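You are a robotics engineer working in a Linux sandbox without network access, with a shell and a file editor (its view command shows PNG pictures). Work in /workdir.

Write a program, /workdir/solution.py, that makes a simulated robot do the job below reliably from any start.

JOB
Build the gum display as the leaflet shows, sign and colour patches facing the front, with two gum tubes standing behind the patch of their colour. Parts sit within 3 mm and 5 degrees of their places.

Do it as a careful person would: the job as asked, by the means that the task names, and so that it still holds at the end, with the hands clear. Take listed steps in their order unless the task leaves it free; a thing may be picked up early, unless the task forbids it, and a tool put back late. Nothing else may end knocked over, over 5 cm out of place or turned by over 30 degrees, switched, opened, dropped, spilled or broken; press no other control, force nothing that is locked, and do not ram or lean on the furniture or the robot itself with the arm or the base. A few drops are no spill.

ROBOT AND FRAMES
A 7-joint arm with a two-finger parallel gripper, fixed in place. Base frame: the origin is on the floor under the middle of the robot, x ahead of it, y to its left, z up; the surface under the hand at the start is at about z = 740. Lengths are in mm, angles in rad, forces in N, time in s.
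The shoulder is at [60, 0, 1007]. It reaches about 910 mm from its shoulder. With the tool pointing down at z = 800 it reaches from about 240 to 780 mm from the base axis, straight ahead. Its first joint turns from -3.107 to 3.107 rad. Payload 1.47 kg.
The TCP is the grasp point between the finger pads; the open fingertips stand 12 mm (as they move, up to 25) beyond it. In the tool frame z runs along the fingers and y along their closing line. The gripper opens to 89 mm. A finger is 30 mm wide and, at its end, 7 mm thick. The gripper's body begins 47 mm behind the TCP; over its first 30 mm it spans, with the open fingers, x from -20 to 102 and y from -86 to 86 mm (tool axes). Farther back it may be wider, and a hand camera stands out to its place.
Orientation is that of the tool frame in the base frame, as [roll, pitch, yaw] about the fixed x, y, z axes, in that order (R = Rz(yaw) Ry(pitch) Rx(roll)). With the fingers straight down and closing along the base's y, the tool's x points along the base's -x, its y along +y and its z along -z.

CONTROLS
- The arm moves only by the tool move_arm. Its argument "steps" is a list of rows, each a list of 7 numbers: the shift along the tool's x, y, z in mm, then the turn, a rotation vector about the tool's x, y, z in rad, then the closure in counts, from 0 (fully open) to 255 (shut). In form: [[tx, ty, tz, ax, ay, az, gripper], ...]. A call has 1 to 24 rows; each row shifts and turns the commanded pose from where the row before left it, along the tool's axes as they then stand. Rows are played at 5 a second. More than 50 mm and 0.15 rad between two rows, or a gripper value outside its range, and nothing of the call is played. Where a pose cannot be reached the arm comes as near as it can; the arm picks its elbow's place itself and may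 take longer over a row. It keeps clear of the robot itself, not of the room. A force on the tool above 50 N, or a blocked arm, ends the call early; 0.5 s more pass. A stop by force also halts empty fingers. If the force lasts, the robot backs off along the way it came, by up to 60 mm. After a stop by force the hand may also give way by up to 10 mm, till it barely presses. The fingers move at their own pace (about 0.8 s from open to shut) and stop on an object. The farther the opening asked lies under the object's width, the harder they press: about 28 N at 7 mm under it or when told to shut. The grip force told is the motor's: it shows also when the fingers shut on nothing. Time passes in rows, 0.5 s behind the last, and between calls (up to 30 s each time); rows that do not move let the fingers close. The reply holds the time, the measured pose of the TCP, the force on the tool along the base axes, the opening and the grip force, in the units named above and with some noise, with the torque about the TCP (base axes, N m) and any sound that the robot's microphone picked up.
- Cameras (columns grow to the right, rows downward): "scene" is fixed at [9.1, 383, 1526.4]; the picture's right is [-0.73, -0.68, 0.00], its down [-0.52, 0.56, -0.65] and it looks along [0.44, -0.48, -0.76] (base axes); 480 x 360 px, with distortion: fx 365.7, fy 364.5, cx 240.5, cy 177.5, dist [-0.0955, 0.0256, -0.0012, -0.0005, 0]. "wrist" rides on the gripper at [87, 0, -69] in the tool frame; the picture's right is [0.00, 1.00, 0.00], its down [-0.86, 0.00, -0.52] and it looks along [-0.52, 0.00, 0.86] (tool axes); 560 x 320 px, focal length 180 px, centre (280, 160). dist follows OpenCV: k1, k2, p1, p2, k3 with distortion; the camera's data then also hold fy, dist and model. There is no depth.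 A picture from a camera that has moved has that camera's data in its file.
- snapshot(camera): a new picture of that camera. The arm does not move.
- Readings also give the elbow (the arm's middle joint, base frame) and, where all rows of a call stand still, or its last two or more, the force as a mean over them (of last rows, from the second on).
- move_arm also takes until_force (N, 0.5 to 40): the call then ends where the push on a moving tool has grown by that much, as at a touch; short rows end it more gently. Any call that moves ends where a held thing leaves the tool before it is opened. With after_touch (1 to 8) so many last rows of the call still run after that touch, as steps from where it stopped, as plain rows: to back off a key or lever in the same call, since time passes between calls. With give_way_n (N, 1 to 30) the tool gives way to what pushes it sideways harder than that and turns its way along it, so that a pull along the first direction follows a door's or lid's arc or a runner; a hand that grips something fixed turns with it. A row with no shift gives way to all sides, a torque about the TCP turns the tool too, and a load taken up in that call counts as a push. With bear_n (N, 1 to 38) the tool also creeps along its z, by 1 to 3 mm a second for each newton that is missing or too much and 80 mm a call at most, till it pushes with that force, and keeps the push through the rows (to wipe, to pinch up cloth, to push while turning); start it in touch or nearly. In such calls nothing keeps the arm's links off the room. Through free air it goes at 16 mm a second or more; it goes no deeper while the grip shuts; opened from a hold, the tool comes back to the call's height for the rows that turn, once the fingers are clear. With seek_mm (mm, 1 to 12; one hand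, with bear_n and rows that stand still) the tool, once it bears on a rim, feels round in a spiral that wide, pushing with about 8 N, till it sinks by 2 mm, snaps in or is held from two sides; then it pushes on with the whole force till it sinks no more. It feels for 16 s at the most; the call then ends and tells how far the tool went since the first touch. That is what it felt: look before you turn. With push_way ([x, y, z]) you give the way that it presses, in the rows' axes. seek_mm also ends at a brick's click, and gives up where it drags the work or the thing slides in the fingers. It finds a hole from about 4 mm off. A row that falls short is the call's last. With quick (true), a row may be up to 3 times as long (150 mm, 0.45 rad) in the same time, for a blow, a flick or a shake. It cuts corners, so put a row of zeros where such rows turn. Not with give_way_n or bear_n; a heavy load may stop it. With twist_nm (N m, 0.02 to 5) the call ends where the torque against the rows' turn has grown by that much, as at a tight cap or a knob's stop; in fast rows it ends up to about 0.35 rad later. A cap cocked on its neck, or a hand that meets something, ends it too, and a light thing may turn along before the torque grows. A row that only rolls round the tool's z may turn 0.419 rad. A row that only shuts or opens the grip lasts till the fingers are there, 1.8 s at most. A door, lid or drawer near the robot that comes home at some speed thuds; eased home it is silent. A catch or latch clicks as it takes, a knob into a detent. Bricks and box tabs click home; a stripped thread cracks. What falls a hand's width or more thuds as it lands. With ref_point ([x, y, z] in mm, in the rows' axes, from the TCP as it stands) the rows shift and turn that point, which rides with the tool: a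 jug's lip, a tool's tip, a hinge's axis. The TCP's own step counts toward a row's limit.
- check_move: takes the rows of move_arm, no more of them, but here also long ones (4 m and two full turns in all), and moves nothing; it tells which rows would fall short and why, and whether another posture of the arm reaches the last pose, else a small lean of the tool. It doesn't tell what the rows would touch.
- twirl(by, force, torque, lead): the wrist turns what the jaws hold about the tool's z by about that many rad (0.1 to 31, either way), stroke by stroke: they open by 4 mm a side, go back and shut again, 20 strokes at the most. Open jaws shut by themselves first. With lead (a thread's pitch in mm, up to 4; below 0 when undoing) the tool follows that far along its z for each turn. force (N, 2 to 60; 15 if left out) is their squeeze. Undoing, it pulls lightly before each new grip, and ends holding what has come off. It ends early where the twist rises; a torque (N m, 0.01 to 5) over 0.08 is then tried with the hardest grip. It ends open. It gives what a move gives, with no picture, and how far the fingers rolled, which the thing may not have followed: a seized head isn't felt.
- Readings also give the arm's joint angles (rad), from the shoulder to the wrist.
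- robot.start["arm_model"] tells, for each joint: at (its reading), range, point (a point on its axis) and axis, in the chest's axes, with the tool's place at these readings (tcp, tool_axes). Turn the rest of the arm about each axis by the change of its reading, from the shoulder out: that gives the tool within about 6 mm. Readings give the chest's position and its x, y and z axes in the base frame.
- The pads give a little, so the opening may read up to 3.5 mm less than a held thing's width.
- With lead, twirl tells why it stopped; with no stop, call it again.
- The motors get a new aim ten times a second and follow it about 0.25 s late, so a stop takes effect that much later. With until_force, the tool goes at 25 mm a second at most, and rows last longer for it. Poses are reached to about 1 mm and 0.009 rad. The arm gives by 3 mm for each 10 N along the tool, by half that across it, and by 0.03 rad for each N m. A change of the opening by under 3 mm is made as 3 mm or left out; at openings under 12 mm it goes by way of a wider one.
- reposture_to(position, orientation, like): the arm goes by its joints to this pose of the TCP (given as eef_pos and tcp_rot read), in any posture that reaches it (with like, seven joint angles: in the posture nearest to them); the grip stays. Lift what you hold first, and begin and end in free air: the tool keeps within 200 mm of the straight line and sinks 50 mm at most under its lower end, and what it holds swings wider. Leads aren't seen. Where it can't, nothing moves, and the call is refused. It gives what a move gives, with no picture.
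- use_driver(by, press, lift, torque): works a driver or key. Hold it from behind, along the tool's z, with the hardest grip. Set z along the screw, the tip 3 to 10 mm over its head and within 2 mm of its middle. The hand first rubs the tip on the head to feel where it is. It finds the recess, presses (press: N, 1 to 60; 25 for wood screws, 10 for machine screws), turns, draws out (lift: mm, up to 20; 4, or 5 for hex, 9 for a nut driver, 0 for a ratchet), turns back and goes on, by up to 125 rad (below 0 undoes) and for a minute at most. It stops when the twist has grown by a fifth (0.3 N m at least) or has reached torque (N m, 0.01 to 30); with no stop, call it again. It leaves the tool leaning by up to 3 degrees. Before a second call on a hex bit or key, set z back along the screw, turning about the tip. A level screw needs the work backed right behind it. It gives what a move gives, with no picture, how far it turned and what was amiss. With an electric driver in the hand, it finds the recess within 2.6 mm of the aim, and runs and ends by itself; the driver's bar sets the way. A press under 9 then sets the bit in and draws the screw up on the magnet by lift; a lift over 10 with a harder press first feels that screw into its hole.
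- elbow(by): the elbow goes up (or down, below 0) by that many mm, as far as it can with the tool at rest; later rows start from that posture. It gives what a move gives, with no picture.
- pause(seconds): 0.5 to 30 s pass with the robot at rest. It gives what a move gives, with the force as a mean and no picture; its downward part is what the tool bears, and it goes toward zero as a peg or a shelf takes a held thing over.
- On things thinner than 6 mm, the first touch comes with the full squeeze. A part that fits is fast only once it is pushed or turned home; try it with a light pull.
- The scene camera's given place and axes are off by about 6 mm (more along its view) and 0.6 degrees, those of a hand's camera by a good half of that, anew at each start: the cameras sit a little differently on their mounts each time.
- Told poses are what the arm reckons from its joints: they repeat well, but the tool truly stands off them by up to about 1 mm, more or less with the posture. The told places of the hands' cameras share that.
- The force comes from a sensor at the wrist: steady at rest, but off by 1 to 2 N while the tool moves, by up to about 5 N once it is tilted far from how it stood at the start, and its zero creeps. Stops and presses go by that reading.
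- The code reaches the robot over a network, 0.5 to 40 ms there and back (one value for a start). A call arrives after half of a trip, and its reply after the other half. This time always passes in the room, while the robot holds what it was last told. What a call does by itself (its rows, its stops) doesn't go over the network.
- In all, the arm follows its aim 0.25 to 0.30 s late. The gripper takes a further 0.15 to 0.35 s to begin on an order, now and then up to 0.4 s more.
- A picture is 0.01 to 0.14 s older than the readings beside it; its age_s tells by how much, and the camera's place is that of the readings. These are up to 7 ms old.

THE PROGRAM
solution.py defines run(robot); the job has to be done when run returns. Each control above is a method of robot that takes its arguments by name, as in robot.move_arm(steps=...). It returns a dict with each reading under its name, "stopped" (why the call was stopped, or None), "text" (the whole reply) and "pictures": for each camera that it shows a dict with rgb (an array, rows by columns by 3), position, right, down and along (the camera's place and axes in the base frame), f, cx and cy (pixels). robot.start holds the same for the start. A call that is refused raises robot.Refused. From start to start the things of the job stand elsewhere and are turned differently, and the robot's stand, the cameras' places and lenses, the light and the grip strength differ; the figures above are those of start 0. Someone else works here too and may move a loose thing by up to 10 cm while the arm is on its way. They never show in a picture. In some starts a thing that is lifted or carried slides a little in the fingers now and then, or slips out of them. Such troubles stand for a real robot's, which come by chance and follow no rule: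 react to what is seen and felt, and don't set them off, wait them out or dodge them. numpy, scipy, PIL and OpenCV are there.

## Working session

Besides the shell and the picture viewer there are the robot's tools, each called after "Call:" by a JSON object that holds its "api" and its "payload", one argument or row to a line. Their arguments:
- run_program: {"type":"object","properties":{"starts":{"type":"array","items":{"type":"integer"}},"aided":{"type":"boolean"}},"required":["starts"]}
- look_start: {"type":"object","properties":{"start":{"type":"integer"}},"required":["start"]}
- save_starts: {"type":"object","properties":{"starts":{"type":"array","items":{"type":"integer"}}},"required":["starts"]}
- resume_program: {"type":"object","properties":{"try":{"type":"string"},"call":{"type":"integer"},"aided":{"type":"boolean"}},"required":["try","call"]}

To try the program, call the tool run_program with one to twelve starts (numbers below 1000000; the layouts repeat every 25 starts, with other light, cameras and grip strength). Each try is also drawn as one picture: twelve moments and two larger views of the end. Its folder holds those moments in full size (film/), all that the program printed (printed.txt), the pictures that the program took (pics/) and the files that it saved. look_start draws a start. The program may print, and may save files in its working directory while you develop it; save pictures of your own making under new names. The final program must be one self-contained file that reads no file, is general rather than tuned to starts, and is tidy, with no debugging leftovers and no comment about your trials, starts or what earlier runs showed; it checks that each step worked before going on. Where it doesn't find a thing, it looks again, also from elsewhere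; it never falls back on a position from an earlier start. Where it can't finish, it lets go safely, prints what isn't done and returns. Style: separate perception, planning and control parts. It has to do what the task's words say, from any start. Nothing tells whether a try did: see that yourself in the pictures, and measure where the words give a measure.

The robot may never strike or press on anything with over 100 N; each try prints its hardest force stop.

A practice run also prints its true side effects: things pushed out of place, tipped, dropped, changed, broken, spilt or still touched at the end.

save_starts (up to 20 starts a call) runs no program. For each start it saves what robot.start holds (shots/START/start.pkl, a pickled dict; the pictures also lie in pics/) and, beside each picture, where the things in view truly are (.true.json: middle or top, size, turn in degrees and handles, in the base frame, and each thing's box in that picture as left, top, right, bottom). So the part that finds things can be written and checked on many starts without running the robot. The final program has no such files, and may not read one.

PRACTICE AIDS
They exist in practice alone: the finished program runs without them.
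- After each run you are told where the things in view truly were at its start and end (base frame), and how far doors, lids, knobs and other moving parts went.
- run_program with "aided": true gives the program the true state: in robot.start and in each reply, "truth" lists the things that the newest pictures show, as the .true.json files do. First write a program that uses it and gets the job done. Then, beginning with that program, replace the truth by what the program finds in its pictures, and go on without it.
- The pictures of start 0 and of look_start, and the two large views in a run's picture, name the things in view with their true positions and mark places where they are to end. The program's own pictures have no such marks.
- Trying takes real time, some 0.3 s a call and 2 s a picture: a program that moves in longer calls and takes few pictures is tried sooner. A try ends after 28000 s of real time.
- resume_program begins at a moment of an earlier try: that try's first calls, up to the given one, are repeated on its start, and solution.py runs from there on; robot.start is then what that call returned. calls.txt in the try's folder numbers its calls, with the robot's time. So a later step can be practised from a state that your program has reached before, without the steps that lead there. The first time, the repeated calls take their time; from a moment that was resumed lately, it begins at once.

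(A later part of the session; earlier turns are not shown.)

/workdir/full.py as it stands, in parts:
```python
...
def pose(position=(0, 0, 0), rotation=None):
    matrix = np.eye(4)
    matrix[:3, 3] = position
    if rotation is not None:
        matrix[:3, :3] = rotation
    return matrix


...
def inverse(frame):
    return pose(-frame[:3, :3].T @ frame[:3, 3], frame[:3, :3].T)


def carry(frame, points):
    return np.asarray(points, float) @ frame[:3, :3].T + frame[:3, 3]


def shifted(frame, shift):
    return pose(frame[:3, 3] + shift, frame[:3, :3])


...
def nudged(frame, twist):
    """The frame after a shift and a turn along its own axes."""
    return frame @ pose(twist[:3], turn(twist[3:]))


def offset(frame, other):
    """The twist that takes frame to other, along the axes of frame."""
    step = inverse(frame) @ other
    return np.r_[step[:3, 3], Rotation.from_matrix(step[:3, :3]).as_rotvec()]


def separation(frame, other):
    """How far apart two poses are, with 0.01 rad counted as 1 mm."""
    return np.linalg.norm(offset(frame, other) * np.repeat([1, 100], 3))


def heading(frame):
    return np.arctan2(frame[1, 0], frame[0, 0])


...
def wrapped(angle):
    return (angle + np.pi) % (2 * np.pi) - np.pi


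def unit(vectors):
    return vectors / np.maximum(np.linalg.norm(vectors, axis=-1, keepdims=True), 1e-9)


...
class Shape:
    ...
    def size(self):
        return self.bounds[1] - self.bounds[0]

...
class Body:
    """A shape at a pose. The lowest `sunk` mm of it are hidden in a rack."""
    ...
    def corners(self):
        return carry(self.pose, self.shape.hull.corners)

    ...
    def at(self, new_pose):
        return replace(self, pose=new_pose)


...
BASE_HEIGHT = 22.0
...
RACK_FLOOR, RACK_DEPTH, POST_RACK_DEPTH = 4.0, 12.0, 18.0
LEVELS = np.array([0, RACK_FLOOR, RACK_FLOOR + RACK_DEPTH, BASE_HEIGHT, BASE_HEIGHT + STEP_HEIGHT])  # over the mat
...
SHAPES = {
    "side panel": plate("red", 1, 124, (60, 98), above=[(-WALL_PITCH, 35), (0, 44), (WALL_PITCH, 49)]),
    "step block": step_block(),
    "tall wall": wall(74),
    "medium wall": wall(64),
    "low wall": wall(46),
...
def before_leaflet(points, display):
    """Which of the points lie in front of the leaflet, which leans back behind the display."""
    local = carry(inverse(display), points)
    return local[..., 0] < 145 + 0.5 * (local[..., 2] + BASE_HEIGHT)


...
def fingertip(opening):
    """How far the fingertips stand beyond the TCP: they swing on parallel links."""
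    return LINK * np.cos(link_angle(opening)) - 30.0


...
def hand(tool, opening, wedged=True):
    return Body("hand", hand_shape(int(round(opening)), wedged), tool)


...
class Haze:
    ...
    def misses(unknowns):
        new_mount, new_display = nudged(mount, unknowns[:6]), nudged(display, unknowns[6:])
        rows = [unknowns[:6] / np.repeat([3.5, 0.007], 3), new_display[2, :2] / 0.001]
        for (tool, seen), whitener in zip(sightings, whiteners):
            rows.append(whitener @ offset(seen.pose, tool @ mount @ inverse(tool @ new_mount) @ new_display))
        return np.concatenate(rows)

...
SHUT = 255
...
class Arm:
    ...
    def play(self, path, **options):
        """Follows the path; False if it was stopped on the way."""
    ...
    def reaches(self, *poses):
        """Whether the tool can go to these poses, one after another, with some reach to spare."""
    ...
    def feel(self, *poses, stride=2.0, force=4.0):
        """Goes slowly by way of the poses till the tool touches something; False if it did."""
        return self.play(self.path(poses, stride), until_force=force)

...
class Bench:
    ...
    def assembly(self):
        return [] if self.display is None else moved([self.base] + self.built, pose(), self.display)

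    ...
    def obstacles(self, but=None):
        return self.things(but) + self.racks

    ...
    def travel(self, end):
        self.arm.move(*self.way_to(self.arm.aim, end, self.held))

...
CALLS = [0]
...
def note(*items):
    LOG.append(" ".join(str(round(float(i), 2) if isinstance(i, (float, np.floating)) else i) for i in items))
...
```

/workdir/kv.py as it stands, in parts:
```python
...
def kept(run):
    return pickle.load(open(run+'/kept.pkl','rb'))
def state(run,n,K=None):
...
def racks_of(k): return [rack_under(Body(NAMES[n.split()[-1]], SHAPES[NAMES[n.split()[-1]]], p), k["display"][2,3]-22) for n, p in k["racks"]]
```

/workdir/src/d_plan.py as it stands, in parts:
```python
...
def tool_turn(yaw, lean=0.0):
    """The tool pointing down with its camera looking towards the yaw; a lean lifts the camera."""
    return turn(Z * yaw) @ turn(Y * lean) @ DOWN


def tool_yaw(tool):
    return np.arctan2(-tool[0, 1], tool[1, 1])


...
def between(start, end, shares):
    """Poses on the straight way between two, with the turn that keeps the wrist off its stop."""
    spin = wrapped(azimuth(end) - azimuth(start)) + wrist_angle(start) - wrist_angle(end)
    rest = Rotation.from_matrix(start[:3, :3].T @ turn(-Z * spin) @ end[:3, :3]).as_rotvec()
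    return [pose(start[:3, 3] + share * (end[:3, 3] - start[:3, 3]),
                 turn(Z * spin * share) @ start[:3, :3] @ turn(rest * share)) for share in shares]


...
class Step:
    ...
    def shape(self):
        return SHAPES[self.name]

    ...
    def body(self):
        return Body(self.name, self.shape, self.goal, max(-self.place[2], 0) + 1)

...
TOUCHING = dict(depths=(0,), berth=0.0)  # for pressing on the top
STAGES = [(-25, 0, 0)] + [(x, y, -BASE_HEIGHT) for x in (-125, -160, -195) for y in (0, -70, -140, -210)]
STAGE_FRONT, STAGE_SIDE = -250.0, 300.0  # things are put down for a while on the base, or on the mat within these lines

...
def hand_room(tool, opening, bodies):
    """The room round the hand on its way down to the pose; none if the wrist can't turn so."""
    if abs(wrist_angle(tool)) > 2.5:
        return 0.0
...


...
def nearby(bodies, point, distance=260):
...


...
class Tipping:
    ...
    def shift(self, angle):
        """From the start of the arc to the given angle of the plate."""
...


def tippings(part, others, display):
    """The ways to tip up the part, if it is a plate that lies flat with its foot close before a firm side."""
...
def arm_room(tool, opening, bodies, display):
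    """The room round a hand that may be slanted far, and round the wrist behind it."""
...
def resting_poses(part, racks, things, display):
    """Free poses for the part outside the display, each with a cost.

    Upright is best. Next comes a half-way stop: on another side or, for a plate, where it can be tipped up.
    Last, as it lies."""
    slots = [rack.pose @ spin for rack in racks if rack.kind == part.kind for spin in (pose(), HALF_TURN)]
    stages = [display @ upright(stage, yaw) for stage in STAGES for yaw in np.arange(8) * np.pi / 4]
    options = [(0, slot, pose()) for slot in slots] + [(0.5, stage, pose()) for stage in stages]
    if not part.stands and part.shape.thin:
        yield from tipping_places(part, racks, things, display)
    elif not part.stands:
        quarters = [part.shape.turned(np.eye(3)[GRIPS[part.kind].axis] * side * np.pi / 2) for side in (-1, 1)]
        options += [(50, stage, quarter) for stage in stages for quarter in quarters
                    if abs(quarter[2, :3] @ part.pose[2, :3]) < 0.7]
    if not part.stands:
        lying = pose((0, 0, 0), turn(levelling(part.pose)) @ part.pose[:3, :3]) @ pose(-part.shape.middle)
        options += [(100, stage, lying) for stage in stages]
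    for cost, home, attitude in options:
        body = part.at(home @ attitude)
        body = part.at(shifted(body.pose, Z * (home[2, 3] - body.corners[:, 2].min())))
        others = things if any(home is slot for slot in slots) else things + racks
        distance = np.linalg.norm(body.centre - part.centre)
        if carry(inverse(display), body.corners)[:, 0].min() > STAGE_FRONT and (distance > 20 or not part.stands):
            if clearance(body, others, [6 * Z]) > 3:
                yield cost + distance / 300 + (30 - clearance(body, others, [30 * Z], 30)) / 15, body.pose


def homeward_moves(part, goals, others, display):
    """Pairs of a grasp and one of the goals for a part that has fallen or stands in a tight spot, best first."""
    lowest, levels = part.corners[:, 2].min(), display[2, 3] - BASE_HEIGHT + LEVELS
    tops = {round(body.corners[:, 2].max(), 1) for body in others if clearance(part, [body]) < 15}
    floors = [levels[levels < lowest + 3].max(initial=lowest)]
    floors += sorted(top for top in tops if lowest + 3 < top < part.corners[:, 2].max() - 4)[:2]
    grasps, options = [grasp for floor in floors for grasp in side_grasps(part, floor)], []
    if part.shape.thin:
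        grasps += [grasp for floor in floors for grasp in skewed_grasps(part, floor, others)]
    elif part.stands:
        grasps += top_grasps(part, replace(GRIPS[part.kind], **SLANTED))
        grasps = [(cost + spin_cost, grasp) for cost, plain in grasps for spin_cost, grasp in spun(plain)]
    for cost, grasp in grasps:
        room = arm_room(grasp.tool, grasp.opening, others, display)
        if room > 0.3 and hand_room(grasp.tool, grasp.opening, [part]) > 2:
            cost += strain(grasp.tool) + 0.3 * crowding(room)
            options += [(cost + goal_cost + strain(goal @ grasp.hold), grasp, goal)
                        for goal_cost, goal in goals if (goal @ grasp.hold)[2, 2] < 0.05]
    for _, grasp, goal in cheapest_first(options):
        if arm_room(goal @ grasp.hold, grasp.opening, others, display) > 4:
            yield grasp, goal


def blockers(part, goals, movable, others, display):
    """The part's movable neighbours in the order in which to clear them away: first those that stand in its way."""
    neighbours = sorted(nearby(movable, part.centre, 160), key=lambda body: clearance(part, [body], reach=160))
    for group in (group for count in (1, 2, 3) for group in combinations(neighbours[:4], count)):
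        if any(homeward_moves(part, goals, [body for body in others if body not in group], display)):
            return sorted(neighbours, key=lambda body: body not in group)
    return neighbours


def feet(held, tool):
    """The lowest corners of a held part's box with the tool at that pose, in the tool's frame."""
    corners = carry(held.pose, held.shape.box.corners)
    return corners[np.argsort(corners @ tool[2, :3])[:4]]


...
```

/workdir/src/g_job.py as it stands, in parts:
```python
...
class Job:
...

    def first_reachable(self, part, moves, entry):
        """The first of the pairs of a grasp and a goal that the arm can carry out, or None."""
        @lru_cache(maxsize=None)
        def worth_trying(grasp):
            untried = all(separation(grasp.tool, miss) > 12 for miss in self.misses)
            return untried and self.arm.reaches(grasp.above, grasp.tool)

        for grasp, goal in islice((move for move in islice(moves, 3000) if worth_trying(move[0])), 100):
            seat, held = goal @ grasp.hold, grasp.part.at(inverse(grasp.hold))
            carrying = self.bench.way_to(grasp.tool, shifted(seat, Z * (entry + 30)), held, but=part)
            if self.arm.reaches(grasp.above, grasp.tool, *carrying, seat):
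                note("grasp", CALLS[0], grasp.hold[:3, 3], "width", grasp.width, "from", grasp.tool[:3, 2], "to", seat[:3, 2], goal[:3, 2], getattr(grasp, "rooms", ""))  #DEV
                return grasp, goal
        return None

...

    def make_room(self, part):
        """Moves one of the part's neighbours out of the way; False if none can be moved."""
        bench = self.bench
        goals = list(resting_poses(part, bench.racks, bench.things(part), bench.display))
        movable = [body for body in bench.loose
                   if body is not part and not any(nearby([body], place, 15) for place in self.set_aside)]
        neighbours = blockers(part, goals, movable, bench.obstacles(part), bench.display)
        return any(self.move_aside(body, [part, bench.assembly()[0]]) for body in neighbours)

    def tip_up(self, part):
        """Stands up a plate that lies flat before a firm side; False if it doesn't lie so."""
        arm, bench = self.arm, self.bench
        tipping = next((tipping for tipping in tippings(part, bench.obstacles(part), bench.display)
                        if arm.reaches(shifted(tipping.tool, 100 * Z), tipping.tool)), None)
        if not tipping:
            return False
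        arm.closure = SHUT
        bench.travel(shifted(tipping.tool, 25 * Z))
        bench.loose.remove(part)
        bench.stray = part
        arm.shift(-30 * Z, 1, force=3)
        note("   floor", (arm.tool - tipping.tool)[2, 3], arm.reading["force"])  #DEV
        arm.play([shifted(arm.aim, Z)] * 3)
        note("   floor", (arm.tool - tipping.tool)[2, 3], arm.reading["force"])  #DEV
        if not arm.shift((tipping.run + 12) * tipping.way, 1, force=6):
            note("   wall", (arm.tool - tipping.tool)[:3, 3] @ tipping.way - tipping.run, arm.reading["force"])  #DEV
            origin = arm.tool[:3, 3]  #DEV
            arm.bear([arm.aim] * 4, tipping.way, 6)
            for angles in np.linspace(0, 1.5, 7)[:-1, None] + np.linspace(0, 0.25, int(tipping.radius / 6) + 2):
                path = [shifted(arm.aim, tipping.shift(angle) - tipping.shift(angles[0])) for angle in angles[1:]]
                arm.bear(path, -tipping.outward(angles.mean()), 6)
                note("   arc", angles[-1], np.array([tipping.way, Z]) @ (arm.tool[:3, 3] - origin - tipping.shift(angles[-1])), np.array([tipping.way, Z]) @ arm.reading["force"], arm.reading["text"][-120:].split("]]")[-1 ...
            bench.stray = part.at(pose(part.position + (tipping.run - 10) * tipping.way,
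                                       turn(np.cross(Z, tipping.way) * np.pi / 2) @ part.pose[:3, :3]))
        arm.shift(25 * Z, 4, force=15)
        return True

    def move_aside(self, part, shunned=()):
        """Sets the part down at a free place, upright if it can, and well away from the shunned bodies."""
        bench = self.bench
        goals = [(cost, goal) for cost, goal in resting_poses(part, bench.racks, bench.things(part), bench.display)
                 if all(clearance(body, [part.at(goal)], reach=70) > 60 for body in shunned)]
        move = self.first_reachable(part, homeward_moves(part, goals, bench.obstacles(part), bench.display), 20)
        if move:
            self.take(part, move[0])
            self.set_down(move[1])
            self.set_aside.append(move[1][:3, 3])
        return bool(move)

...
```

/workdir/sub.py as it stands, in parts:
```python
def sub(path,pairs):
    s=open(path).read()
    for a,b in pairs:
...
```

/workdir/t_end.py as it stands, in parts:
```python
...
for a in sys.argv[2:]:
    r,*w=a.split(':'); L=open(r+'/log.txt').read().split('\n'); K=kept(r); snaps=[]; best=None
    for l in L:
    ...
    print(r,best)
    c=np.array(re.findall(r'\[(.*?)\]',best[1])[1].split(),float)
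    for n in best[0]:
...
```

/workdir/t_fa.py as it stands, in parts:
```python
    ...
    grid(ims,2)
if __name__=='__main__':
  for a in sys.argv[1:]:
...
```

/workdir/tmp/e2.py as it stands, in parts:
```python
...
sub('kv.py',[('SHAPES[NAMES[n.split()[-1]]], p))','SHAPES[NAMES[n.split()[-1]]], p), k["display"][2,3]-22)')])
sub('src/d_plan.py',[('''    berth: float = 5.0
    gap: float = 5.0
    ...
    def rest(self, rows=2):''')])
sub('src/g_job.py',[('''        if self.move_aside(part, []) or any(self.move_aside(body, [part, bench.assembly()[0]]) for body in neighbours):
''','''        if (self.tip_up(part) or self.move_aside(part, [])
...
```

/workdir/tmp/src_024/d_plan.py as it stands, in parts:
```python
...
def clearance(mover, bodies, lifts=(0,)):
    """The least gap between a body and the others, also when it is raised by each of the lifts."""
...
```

View /workdir/tmp/a.png

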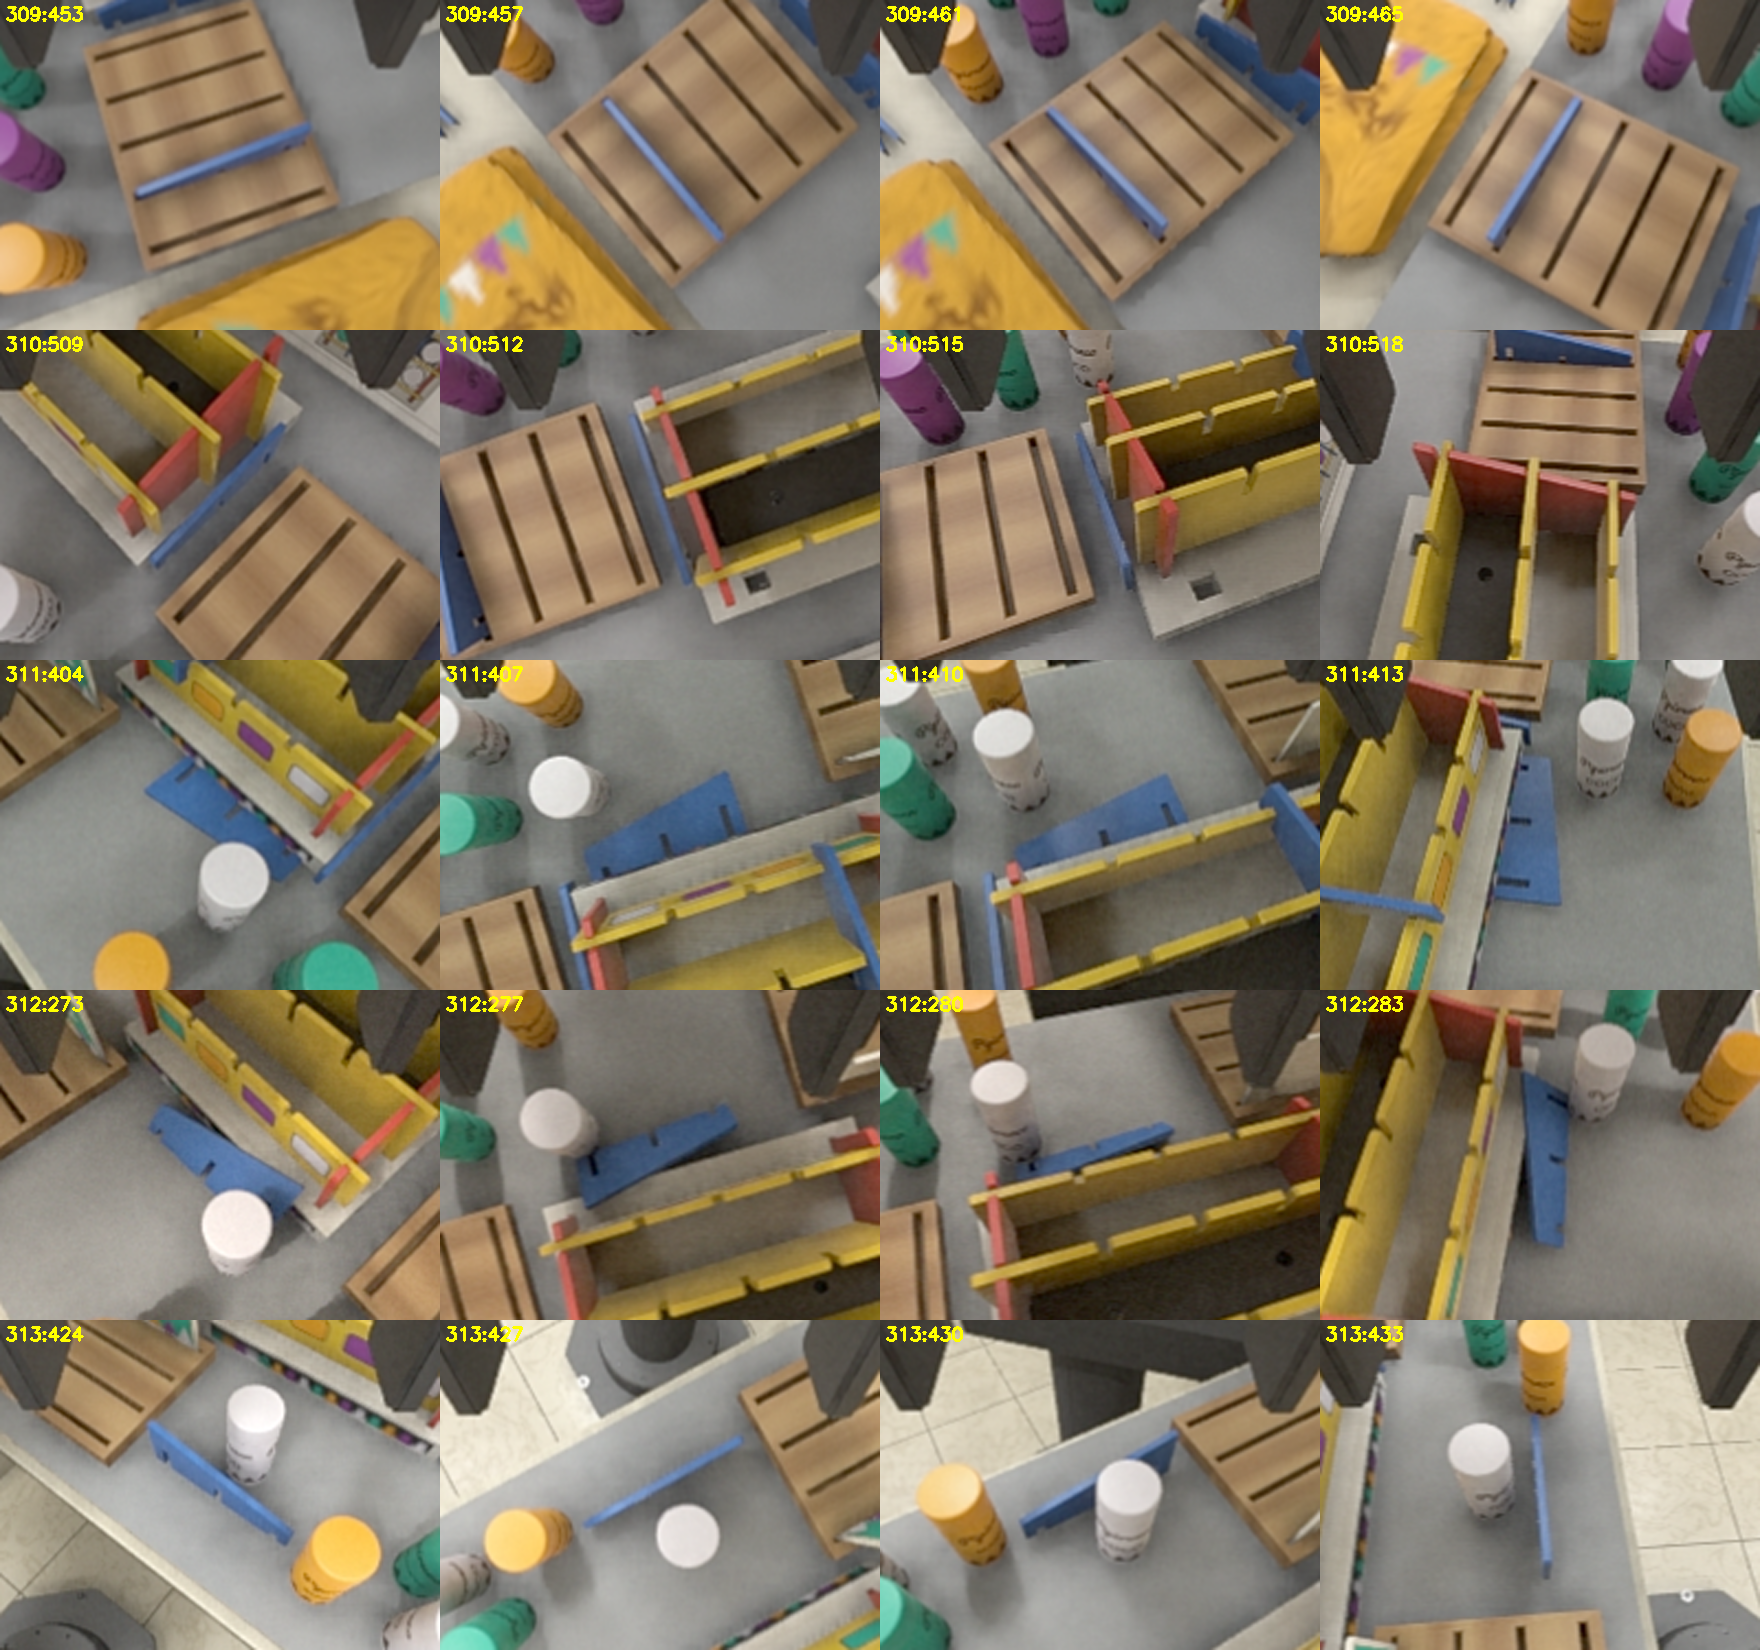

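```bash
cd /workdir && export OMP_NUM_THREADS=1 OPENBLAS_NUM_THREADS=1 && python - <<'E'
from sub import *
sub('src/d_plan.py',[('''def homeward_moves(part, goals, others, display):
    """Pairs of a grasp and one of the goals for a part that has fallen or stands in a tight spot, best first."""
    lowest, levels = part.corners[:, 2].min(), display[2, 3] - BASE_HEIGHT + LEVELS
    tops = {round(body.corners[:, 2].max(), 1) for body in others if clearance(part, [body]) < 15}
    floors = [levels[levels < lowest + 3].max(initial=lowest)]
    floors += sorted(top for top in tops if lowest + 3 < top < part.corners[:, 2].max() - 4)[:2]
    grasps, options''','''def floors_round(part, others, display):
    """The heights to which fingertips may go down beside the part: to what it rests on, and to the tops close by."""
    lowest, levels = part.corners[:, 2].min(), display[2, 3] - BASE_HEIGHT + LEVELS
    tops = {round(body.corners[:, 2].max(), 1) for body in others if clearance(part, [body]) < 15}
    return [levels[levels < lowest + 3].max(initial=lowest),
            *sorted(top for top in tops if lowest + 3 < top < part.corners[:, 2].max() - 4)[:2]]


def homeward_moves(part, goals, others, display):
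    """Pairs of a grasp and one of the goals for a part that has fallen or stands in a tight spot, best first."""
    floors = floors_round(part, others, display)
    grasps, options'''),
('''STAGES = [(-25, 0, 0)] + [(x, y, -BASE_HEIGHT) for x in (-125, -160, -195) for y in (0, -70, -140, -210)]
''','''STAGES = [(-25, 0, 0), *((x, y, -BASE_HEIGHT) for x in (-135, -165, -195) for y in (35, 0, -70, -140, -210)),
          *((-30, y, -BASE_HEIGHT) for y in (190, 230, 270))]
'''),
('''    options = [(0, slot, pose()) for slot in slots]''','''    if not part.shape.period:
        stages += [shifted(rack.pose, RACK_DEPTH * Z) for rack in racks if rack.kind != "post"]
    options = [(0, slot, pose()) for slot in slots]''')])
between('src/d_plan.py','def blockers(','def feet(','''def within_grasp(part, goals, others, display):
    return any(tippings(part, others, display)) or any(homeward_moves(part, goals, others, display))


def blockers(part, goals, movable, others, display):
    """The fewest of the part's movable neighbours that have to go for the hand to get at it."""
    neighbours = sorted(nearby(movable, part.centre, 160), key=lambda body: clearance(part, [body], reach=160))
    groups = (group for count in (1, 2, 3) for group in combinations(neighbours[:4], count))
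    return next((group for group in groups
                 if within_grasp(part, goals, [body for body in others if body not in group], display)), ())


@dataclass
class Shove:
    """A way to push a part along its length with the shut fingers."""
    tool: np.ndarray  # a little behind the part's end
    shift: np.ndarray
    outcome: Body


def pushing_poses(part, direction, floors):
    """Poses of the shut hand from which a short way in the direction brings it against the part's end."""
    points = carry(part.pose, part.shape.skin)
    rear = (points @ direction).min()
    end, across = points[points @ direction < rear + 8].mean(axis=0), np.cross(Z, direction)
    for floor, aside, quarters in product(floors, (0, 6, -6, 12, -12), (1, -1, 0, 2)):
        tips = (rear - (18 if quarters % 2 else 22)) * direction + (end @ across + aside) * across + (floor + 1.5) * Z
        tool = pose(tips + fingertip(0) * Z, tool_turn(np.arctan2(direction[1], direction[0]) + quarters * np.pi / 2))
        if hand_room(tool, 0, [part]) > 2 and clearance(hand(tool, 0), [part], [16 * direction]) < -2:
            yield tool


def shoves(part, others, display):
    """The ways to push the part out of a narrow place, the shortest first."""
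    lengthwise, floors = part.pose[:3, part.shape.size.argmax()], floors_round(part, others, display)
    for distance, side in product((40, 70, 100, 130) * int(abs(lengthwise[2]) < 0.5), (1, -1)):
        direction = unit(side * lengthwise * (1, 1, 0))
        sweep = np.outer(np.arange(0, distance + 11, 10), direction)
        outcome = part.at(shifted(part.pose, distance * direction))
        x, y, _ = carry(inverse(display), outcome.centre)
        if (x > STAGE_FRONT + 30 and abs(y) < STAGE_SIDE and before_leaflet(outcome.corners, display).all()
                and clearance(part, others, sweep[1:-1] + 2 * Z) > -2):
            roomy = (tool for tool in pushing_poses(part, direction, floors)
                     if all(arm_room(shifted(tool, shift), 0, others, display) > 1 for shift in sweep[::-1]))
            yield from (Shove(tool, sweep[-1], outcome) for tool in islice(roomy, 1))


''')
between('src/g_job.py','    def make_room(self, part):','    def tip_up(','''    def make_room(self, part):
        """Pushes the part to where the hand can get at it, or takes a neighbour away; False if neither can be done."""
        bench = self.bench
        others, goals = bench.obstacles(part), list(resting_poses(part, bench.racks, bench.things(part), bench.display))
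        movable = [body for body in bench.loose
                   if body is not part and not any(nearby([body], place, 15) for place in self.set_aside)]
        pushes = list(shoves(part, others, bench.display))
        return (any(self.shove(part, push) for push in pushes if within_grasp(push.outcome, goals, others, bench.display))
                or any(self.move_aside(body, part) for body in blockers(part, goals, movable, others, bench.display))
                or any(self.shove(part, push) for push in reversed(pushes)))

    def reach_behind(self, part, tool):
        """Brings the shut fingers down beside a part that is to be pushed, just clear of what lies under them."""
        arm, bench = self.arm, self.bench
        arm.closure = SHUT
        bench.travel(shifted(tool, Z * (part.corners[:, 2].max() + 20 + fingertip(0) - tool[2, 3])))
        bench.loose.remove(part)
        bench.stray = part
        arm.feel(shifted(tool, 10 * Z), stride=4, force=4) and arm.feel(shifted(tool, -2 * Z), stride=1, force=3)
        note("   floor", (arm.tool - tool)[2, 3], arm.reading["force"])  #DEV
        arm.play([shifted(arm.aim, Z)] * 3)

    def shove(self, part, push):
        """Pushes the part along; False if the arm can't, or has tried that before."""
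        arm = self.arm
        if not (self.untried(push.tool) and arm.reaches(shifted(push.tool, 100 * Z), push.tool, shifted(push.tool, push.shift))):
            return False
        self.misses.append(push.tool)
        note("SHOVE", push.shift @ self.bench.display[:3, :3], CALLS[0])  #DEV
        self.reach_behind(part, push.tool)
        if arm.shift(push.shift, 4, force=6):
            self.bench.stray = push.outcome
        arm.shift(-4 * unit(push.shift), force=10)
        arm.shift(50 * Z, 5, force=10)
        return True

''')
sub('src/g_job.py',[('''        arm.closure = SHUT
        bench.travel(shifted(tipping.tool, 25 * Z))
        bench.loose.remove(part)
        bench.stray = part
        arm.shift(-30 * Z, 1, force=3)
        note("   floor", (arm.tool - tipping.tool)[2, 3], arm.reading["force"])  #DEV
        arm.play([shifted(arm.aim, Z)] * 3)
        note("   floor", (arm.tool - tipping.tool)[2, 3], arm.reading["force"])  #DEV
''','''        self.reach_behind(part, tipping.tool)
'''),('''            untried = all(separation(grasp.tool, miss) > 12 for miss in self.misses)
            return untried and self.arm.reaches(grasp.above, grasp.tool)
''','''            return self.untried(grasp.tool) and self.arm.reaches(grasp.above, grasp.tool)
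'''),('''    def first_reachable(self, part, moves, entry):''','''    def untried(self, tool):
        return all(separation(tool, miss) > 12 for miss in self.misses)

    def first_reachable(self, part, moves, entry):'''),
('''    def move_aside(self, part, shunned=()):
        """Sets the part down at a free place, upright if it can, and well away from the shunned bodies."""
        bench = self.bench
        goals = [(cost, goal) for cost, goal in resting_poses(part, bench.racks, bench.things(part), bench.display)
                 if all(clearance(body, [part.at(goal)], reach=70) > 60 for body in shunned)]
''','''    def move_aside(self, part, wanted=None):
        """Sets the part down at a free place, upright if it can; away from a wanted part and the base, if one is given."""
        bench = self.bench
        shunned = [(wanted, 70), (bench.assembly()[0], 30)] if wanted else []
        goals = [(cost, goal) for cost, goal in resting_poses(part, bench.racks, bench.things(part), bench.display)
                 if all(clearance(body, [part.at(goal)], reach=gap) == gap for body, gap in shunned)]
''')])
E
./build.sh; cat > t_sh.py <<'E'
from kv import *
import sys,re
def last_state(r,call=None):
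    K=kept(r); L=open(r+'/log.txt').read().split('\n')
    n=max(k for k in K if call is None or k<=call); v,built,loose,k=state(r,n,K); D=k['display']
    i=L.index('   snap %d'%n); f=next((l for l in L[i:] if l.startswith(('found','   snap %d'%(n+1),'====='))),None)
    if f and f.startswith('found') and k['stray']:
        t=np.array(re.findall(r'\[(.*?)\]',f)[0].split(),float); nm=k['stray'][0]
        loose.append(Body(nm,SHAPES[nm],nudged(D,t/[1,1,1,57.3,57.3,57.3])))
    return built,loose,racks_of(k),D
if __name__=='__main__':
  for a in sys.argv[2:]:
    r,*c=a.split(':'); built,loose,racks,D=last_state(r,int(c[0]) if c else None)
    for part in [b for b in loose if b.kind==sys.argv[1]]:
        things=built+[b for b in loose if b is not part]; others=things+racks; t=time.time()
        goals=list(resting_poses(part,racks,things,D))
        ok=within_grasp(part,goals,others,D); print('##',a,offset(D,part.pose)*[1,1,1,57,57,57],'graspable',ok,'goals',len(goals),'%.0fs'%(time.time()-t))
        if ok: continue
        for s in shoves(part,others,D): print('   shove',s.shift@D[:3,:3],'tool',offset(D,s.tool)[:3]+[0,0,22-fingertip(0)],round(np.degrees(wrapped(tool_yaw(s.tool)-heading(D)))),within_grasp(s.outcome,goals,others,D))
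        print('   blockers',[(b.name,carry(inverse(D),b.position).round()) for b in blockers(part,goals,[b for b in loose if b is not part],others,D)],'%.0fs'%(time.time()-t))
E
(python t_sh.py divider runs/046_start309:465 runs/046_start310:518 runs/046_start311 > tmp/r0.txt & python t_sh.py divider runs/046_start312 runs/046_start313:300 > tmp/r1.txt; python t_sh.py panel runs/045_start306:89 runs/045_start306:259 >> tmp/r1.txt; wait); cat tmp/r0.txt tmp/r1.txt
```

```text
## runs/046_start309:465 [  -6.17 -117.27  -22.      0.      0.      0.27] graspable False goals 53 5s
   blockers [] 30s
## runs/046_start309:465 [ -15.27 -266.79  -18.      0.      0.     -0.39] graspable True goals 53 2s
## runs/046_start310:518 [ -13.73 -266.34  -17.67    0.01   -0.     -0.12] graspable True goals 54 2s
## runs/046_start310:518 [  -3.77 -117.93  -18.      0.      0.      0.  ] graspable False goals 54 4s
   shove [50.  0.  0.] tool [ -81.77 -130.04   23.47] 90 False
   shove [80. -0.  0.] tool [ -81.77 -130.04   23.47] 90 True
   blockers [] 63s
## runs/046_start311 [ -18.29 -116.69  -21.99    0.      0.      0.1 ] graspable False goals 47 5s
   blockers [] 64s
## runs/046_start311 [-72.63 -40.81 -19.48 -68.81 -69.11  69.11] graspable False goals 85 2s
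   blockers [('white gum tube', array([-138.,  -85.,  -22.]))] 4s
## runs/046_start312 [ -13.67 -267.34  -18.01   -0.02    0.01   -0.04] graspable True goals 44 2s
## runs/046_start312 [ -13.71 -229.16  -18.05   -0.     -0.     -0.13] graspable True goals 44 2s
## runs/046_start312 [-103.7   -26.29  -19.46  -40.18   37.76  -79.58] graspable False goals 83 7s
   shove [  3.34 -49.89   0.  ] tool [-111.38   51.37    1.97] -176 False
   shove [-3.34 49.89  0.  ] tool [ -80.23 -102.97   23.46] -176 False
   blockers [] 56s
## runs/046_start313:300 [ -13.48 -266.13  -18.02    0.      0.01    0.25] graspable True goals 52 2s
## runs/046_start313:300 [ -12.52 -228.05  -17.95   -0.     -0.01    0.24] graspable True goals 52 2s
## runs/046_start313:300 [ -10.37 -131.43  -20.13  -31.44   -0.3    -3.  ] graspable False goals 105 7s
   shove [-49.94   2.43   0.  ] tool [  67.55 -135.32   17.55] -93 True
   shove [-79.91   3.89   0.  ] tool [  67.55 -135.32   17.55] -93 True
   blockers [] 88s
## runs/045_start306:89 [ -12.67 -304.05  -17.28    0.03   -0.13   -0.71] graspable True goals 36 1s
## runs/045_start306:89 [ -25.69 -166.06   -2.98   64.52    5.99    9.69] graspable False goals 50 3s
   shove [-49.11  -9.41  -0.03] tool [  63.98 -187.74   18.17] -169 False
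   blockers [('side panel', array([ -13., -304.,  -17.]))] 11s
## runs/045_start306:259 [ -12.67 -304.05  -17.28    0.03   -0.13   -0.71] graspable True goals 20 1s
## runs/045_start306:259 [ -22.58 -144.49   -3.46   87.92   19.85   19.89] graspable False goals 30 1s
   shove [45.14 21.5   0.02] tool [ -85.39 -207.99   17.5 ] 25 False
   blockers [('lane divider', array([ -13., -228.,  -18.]))] 2s
```

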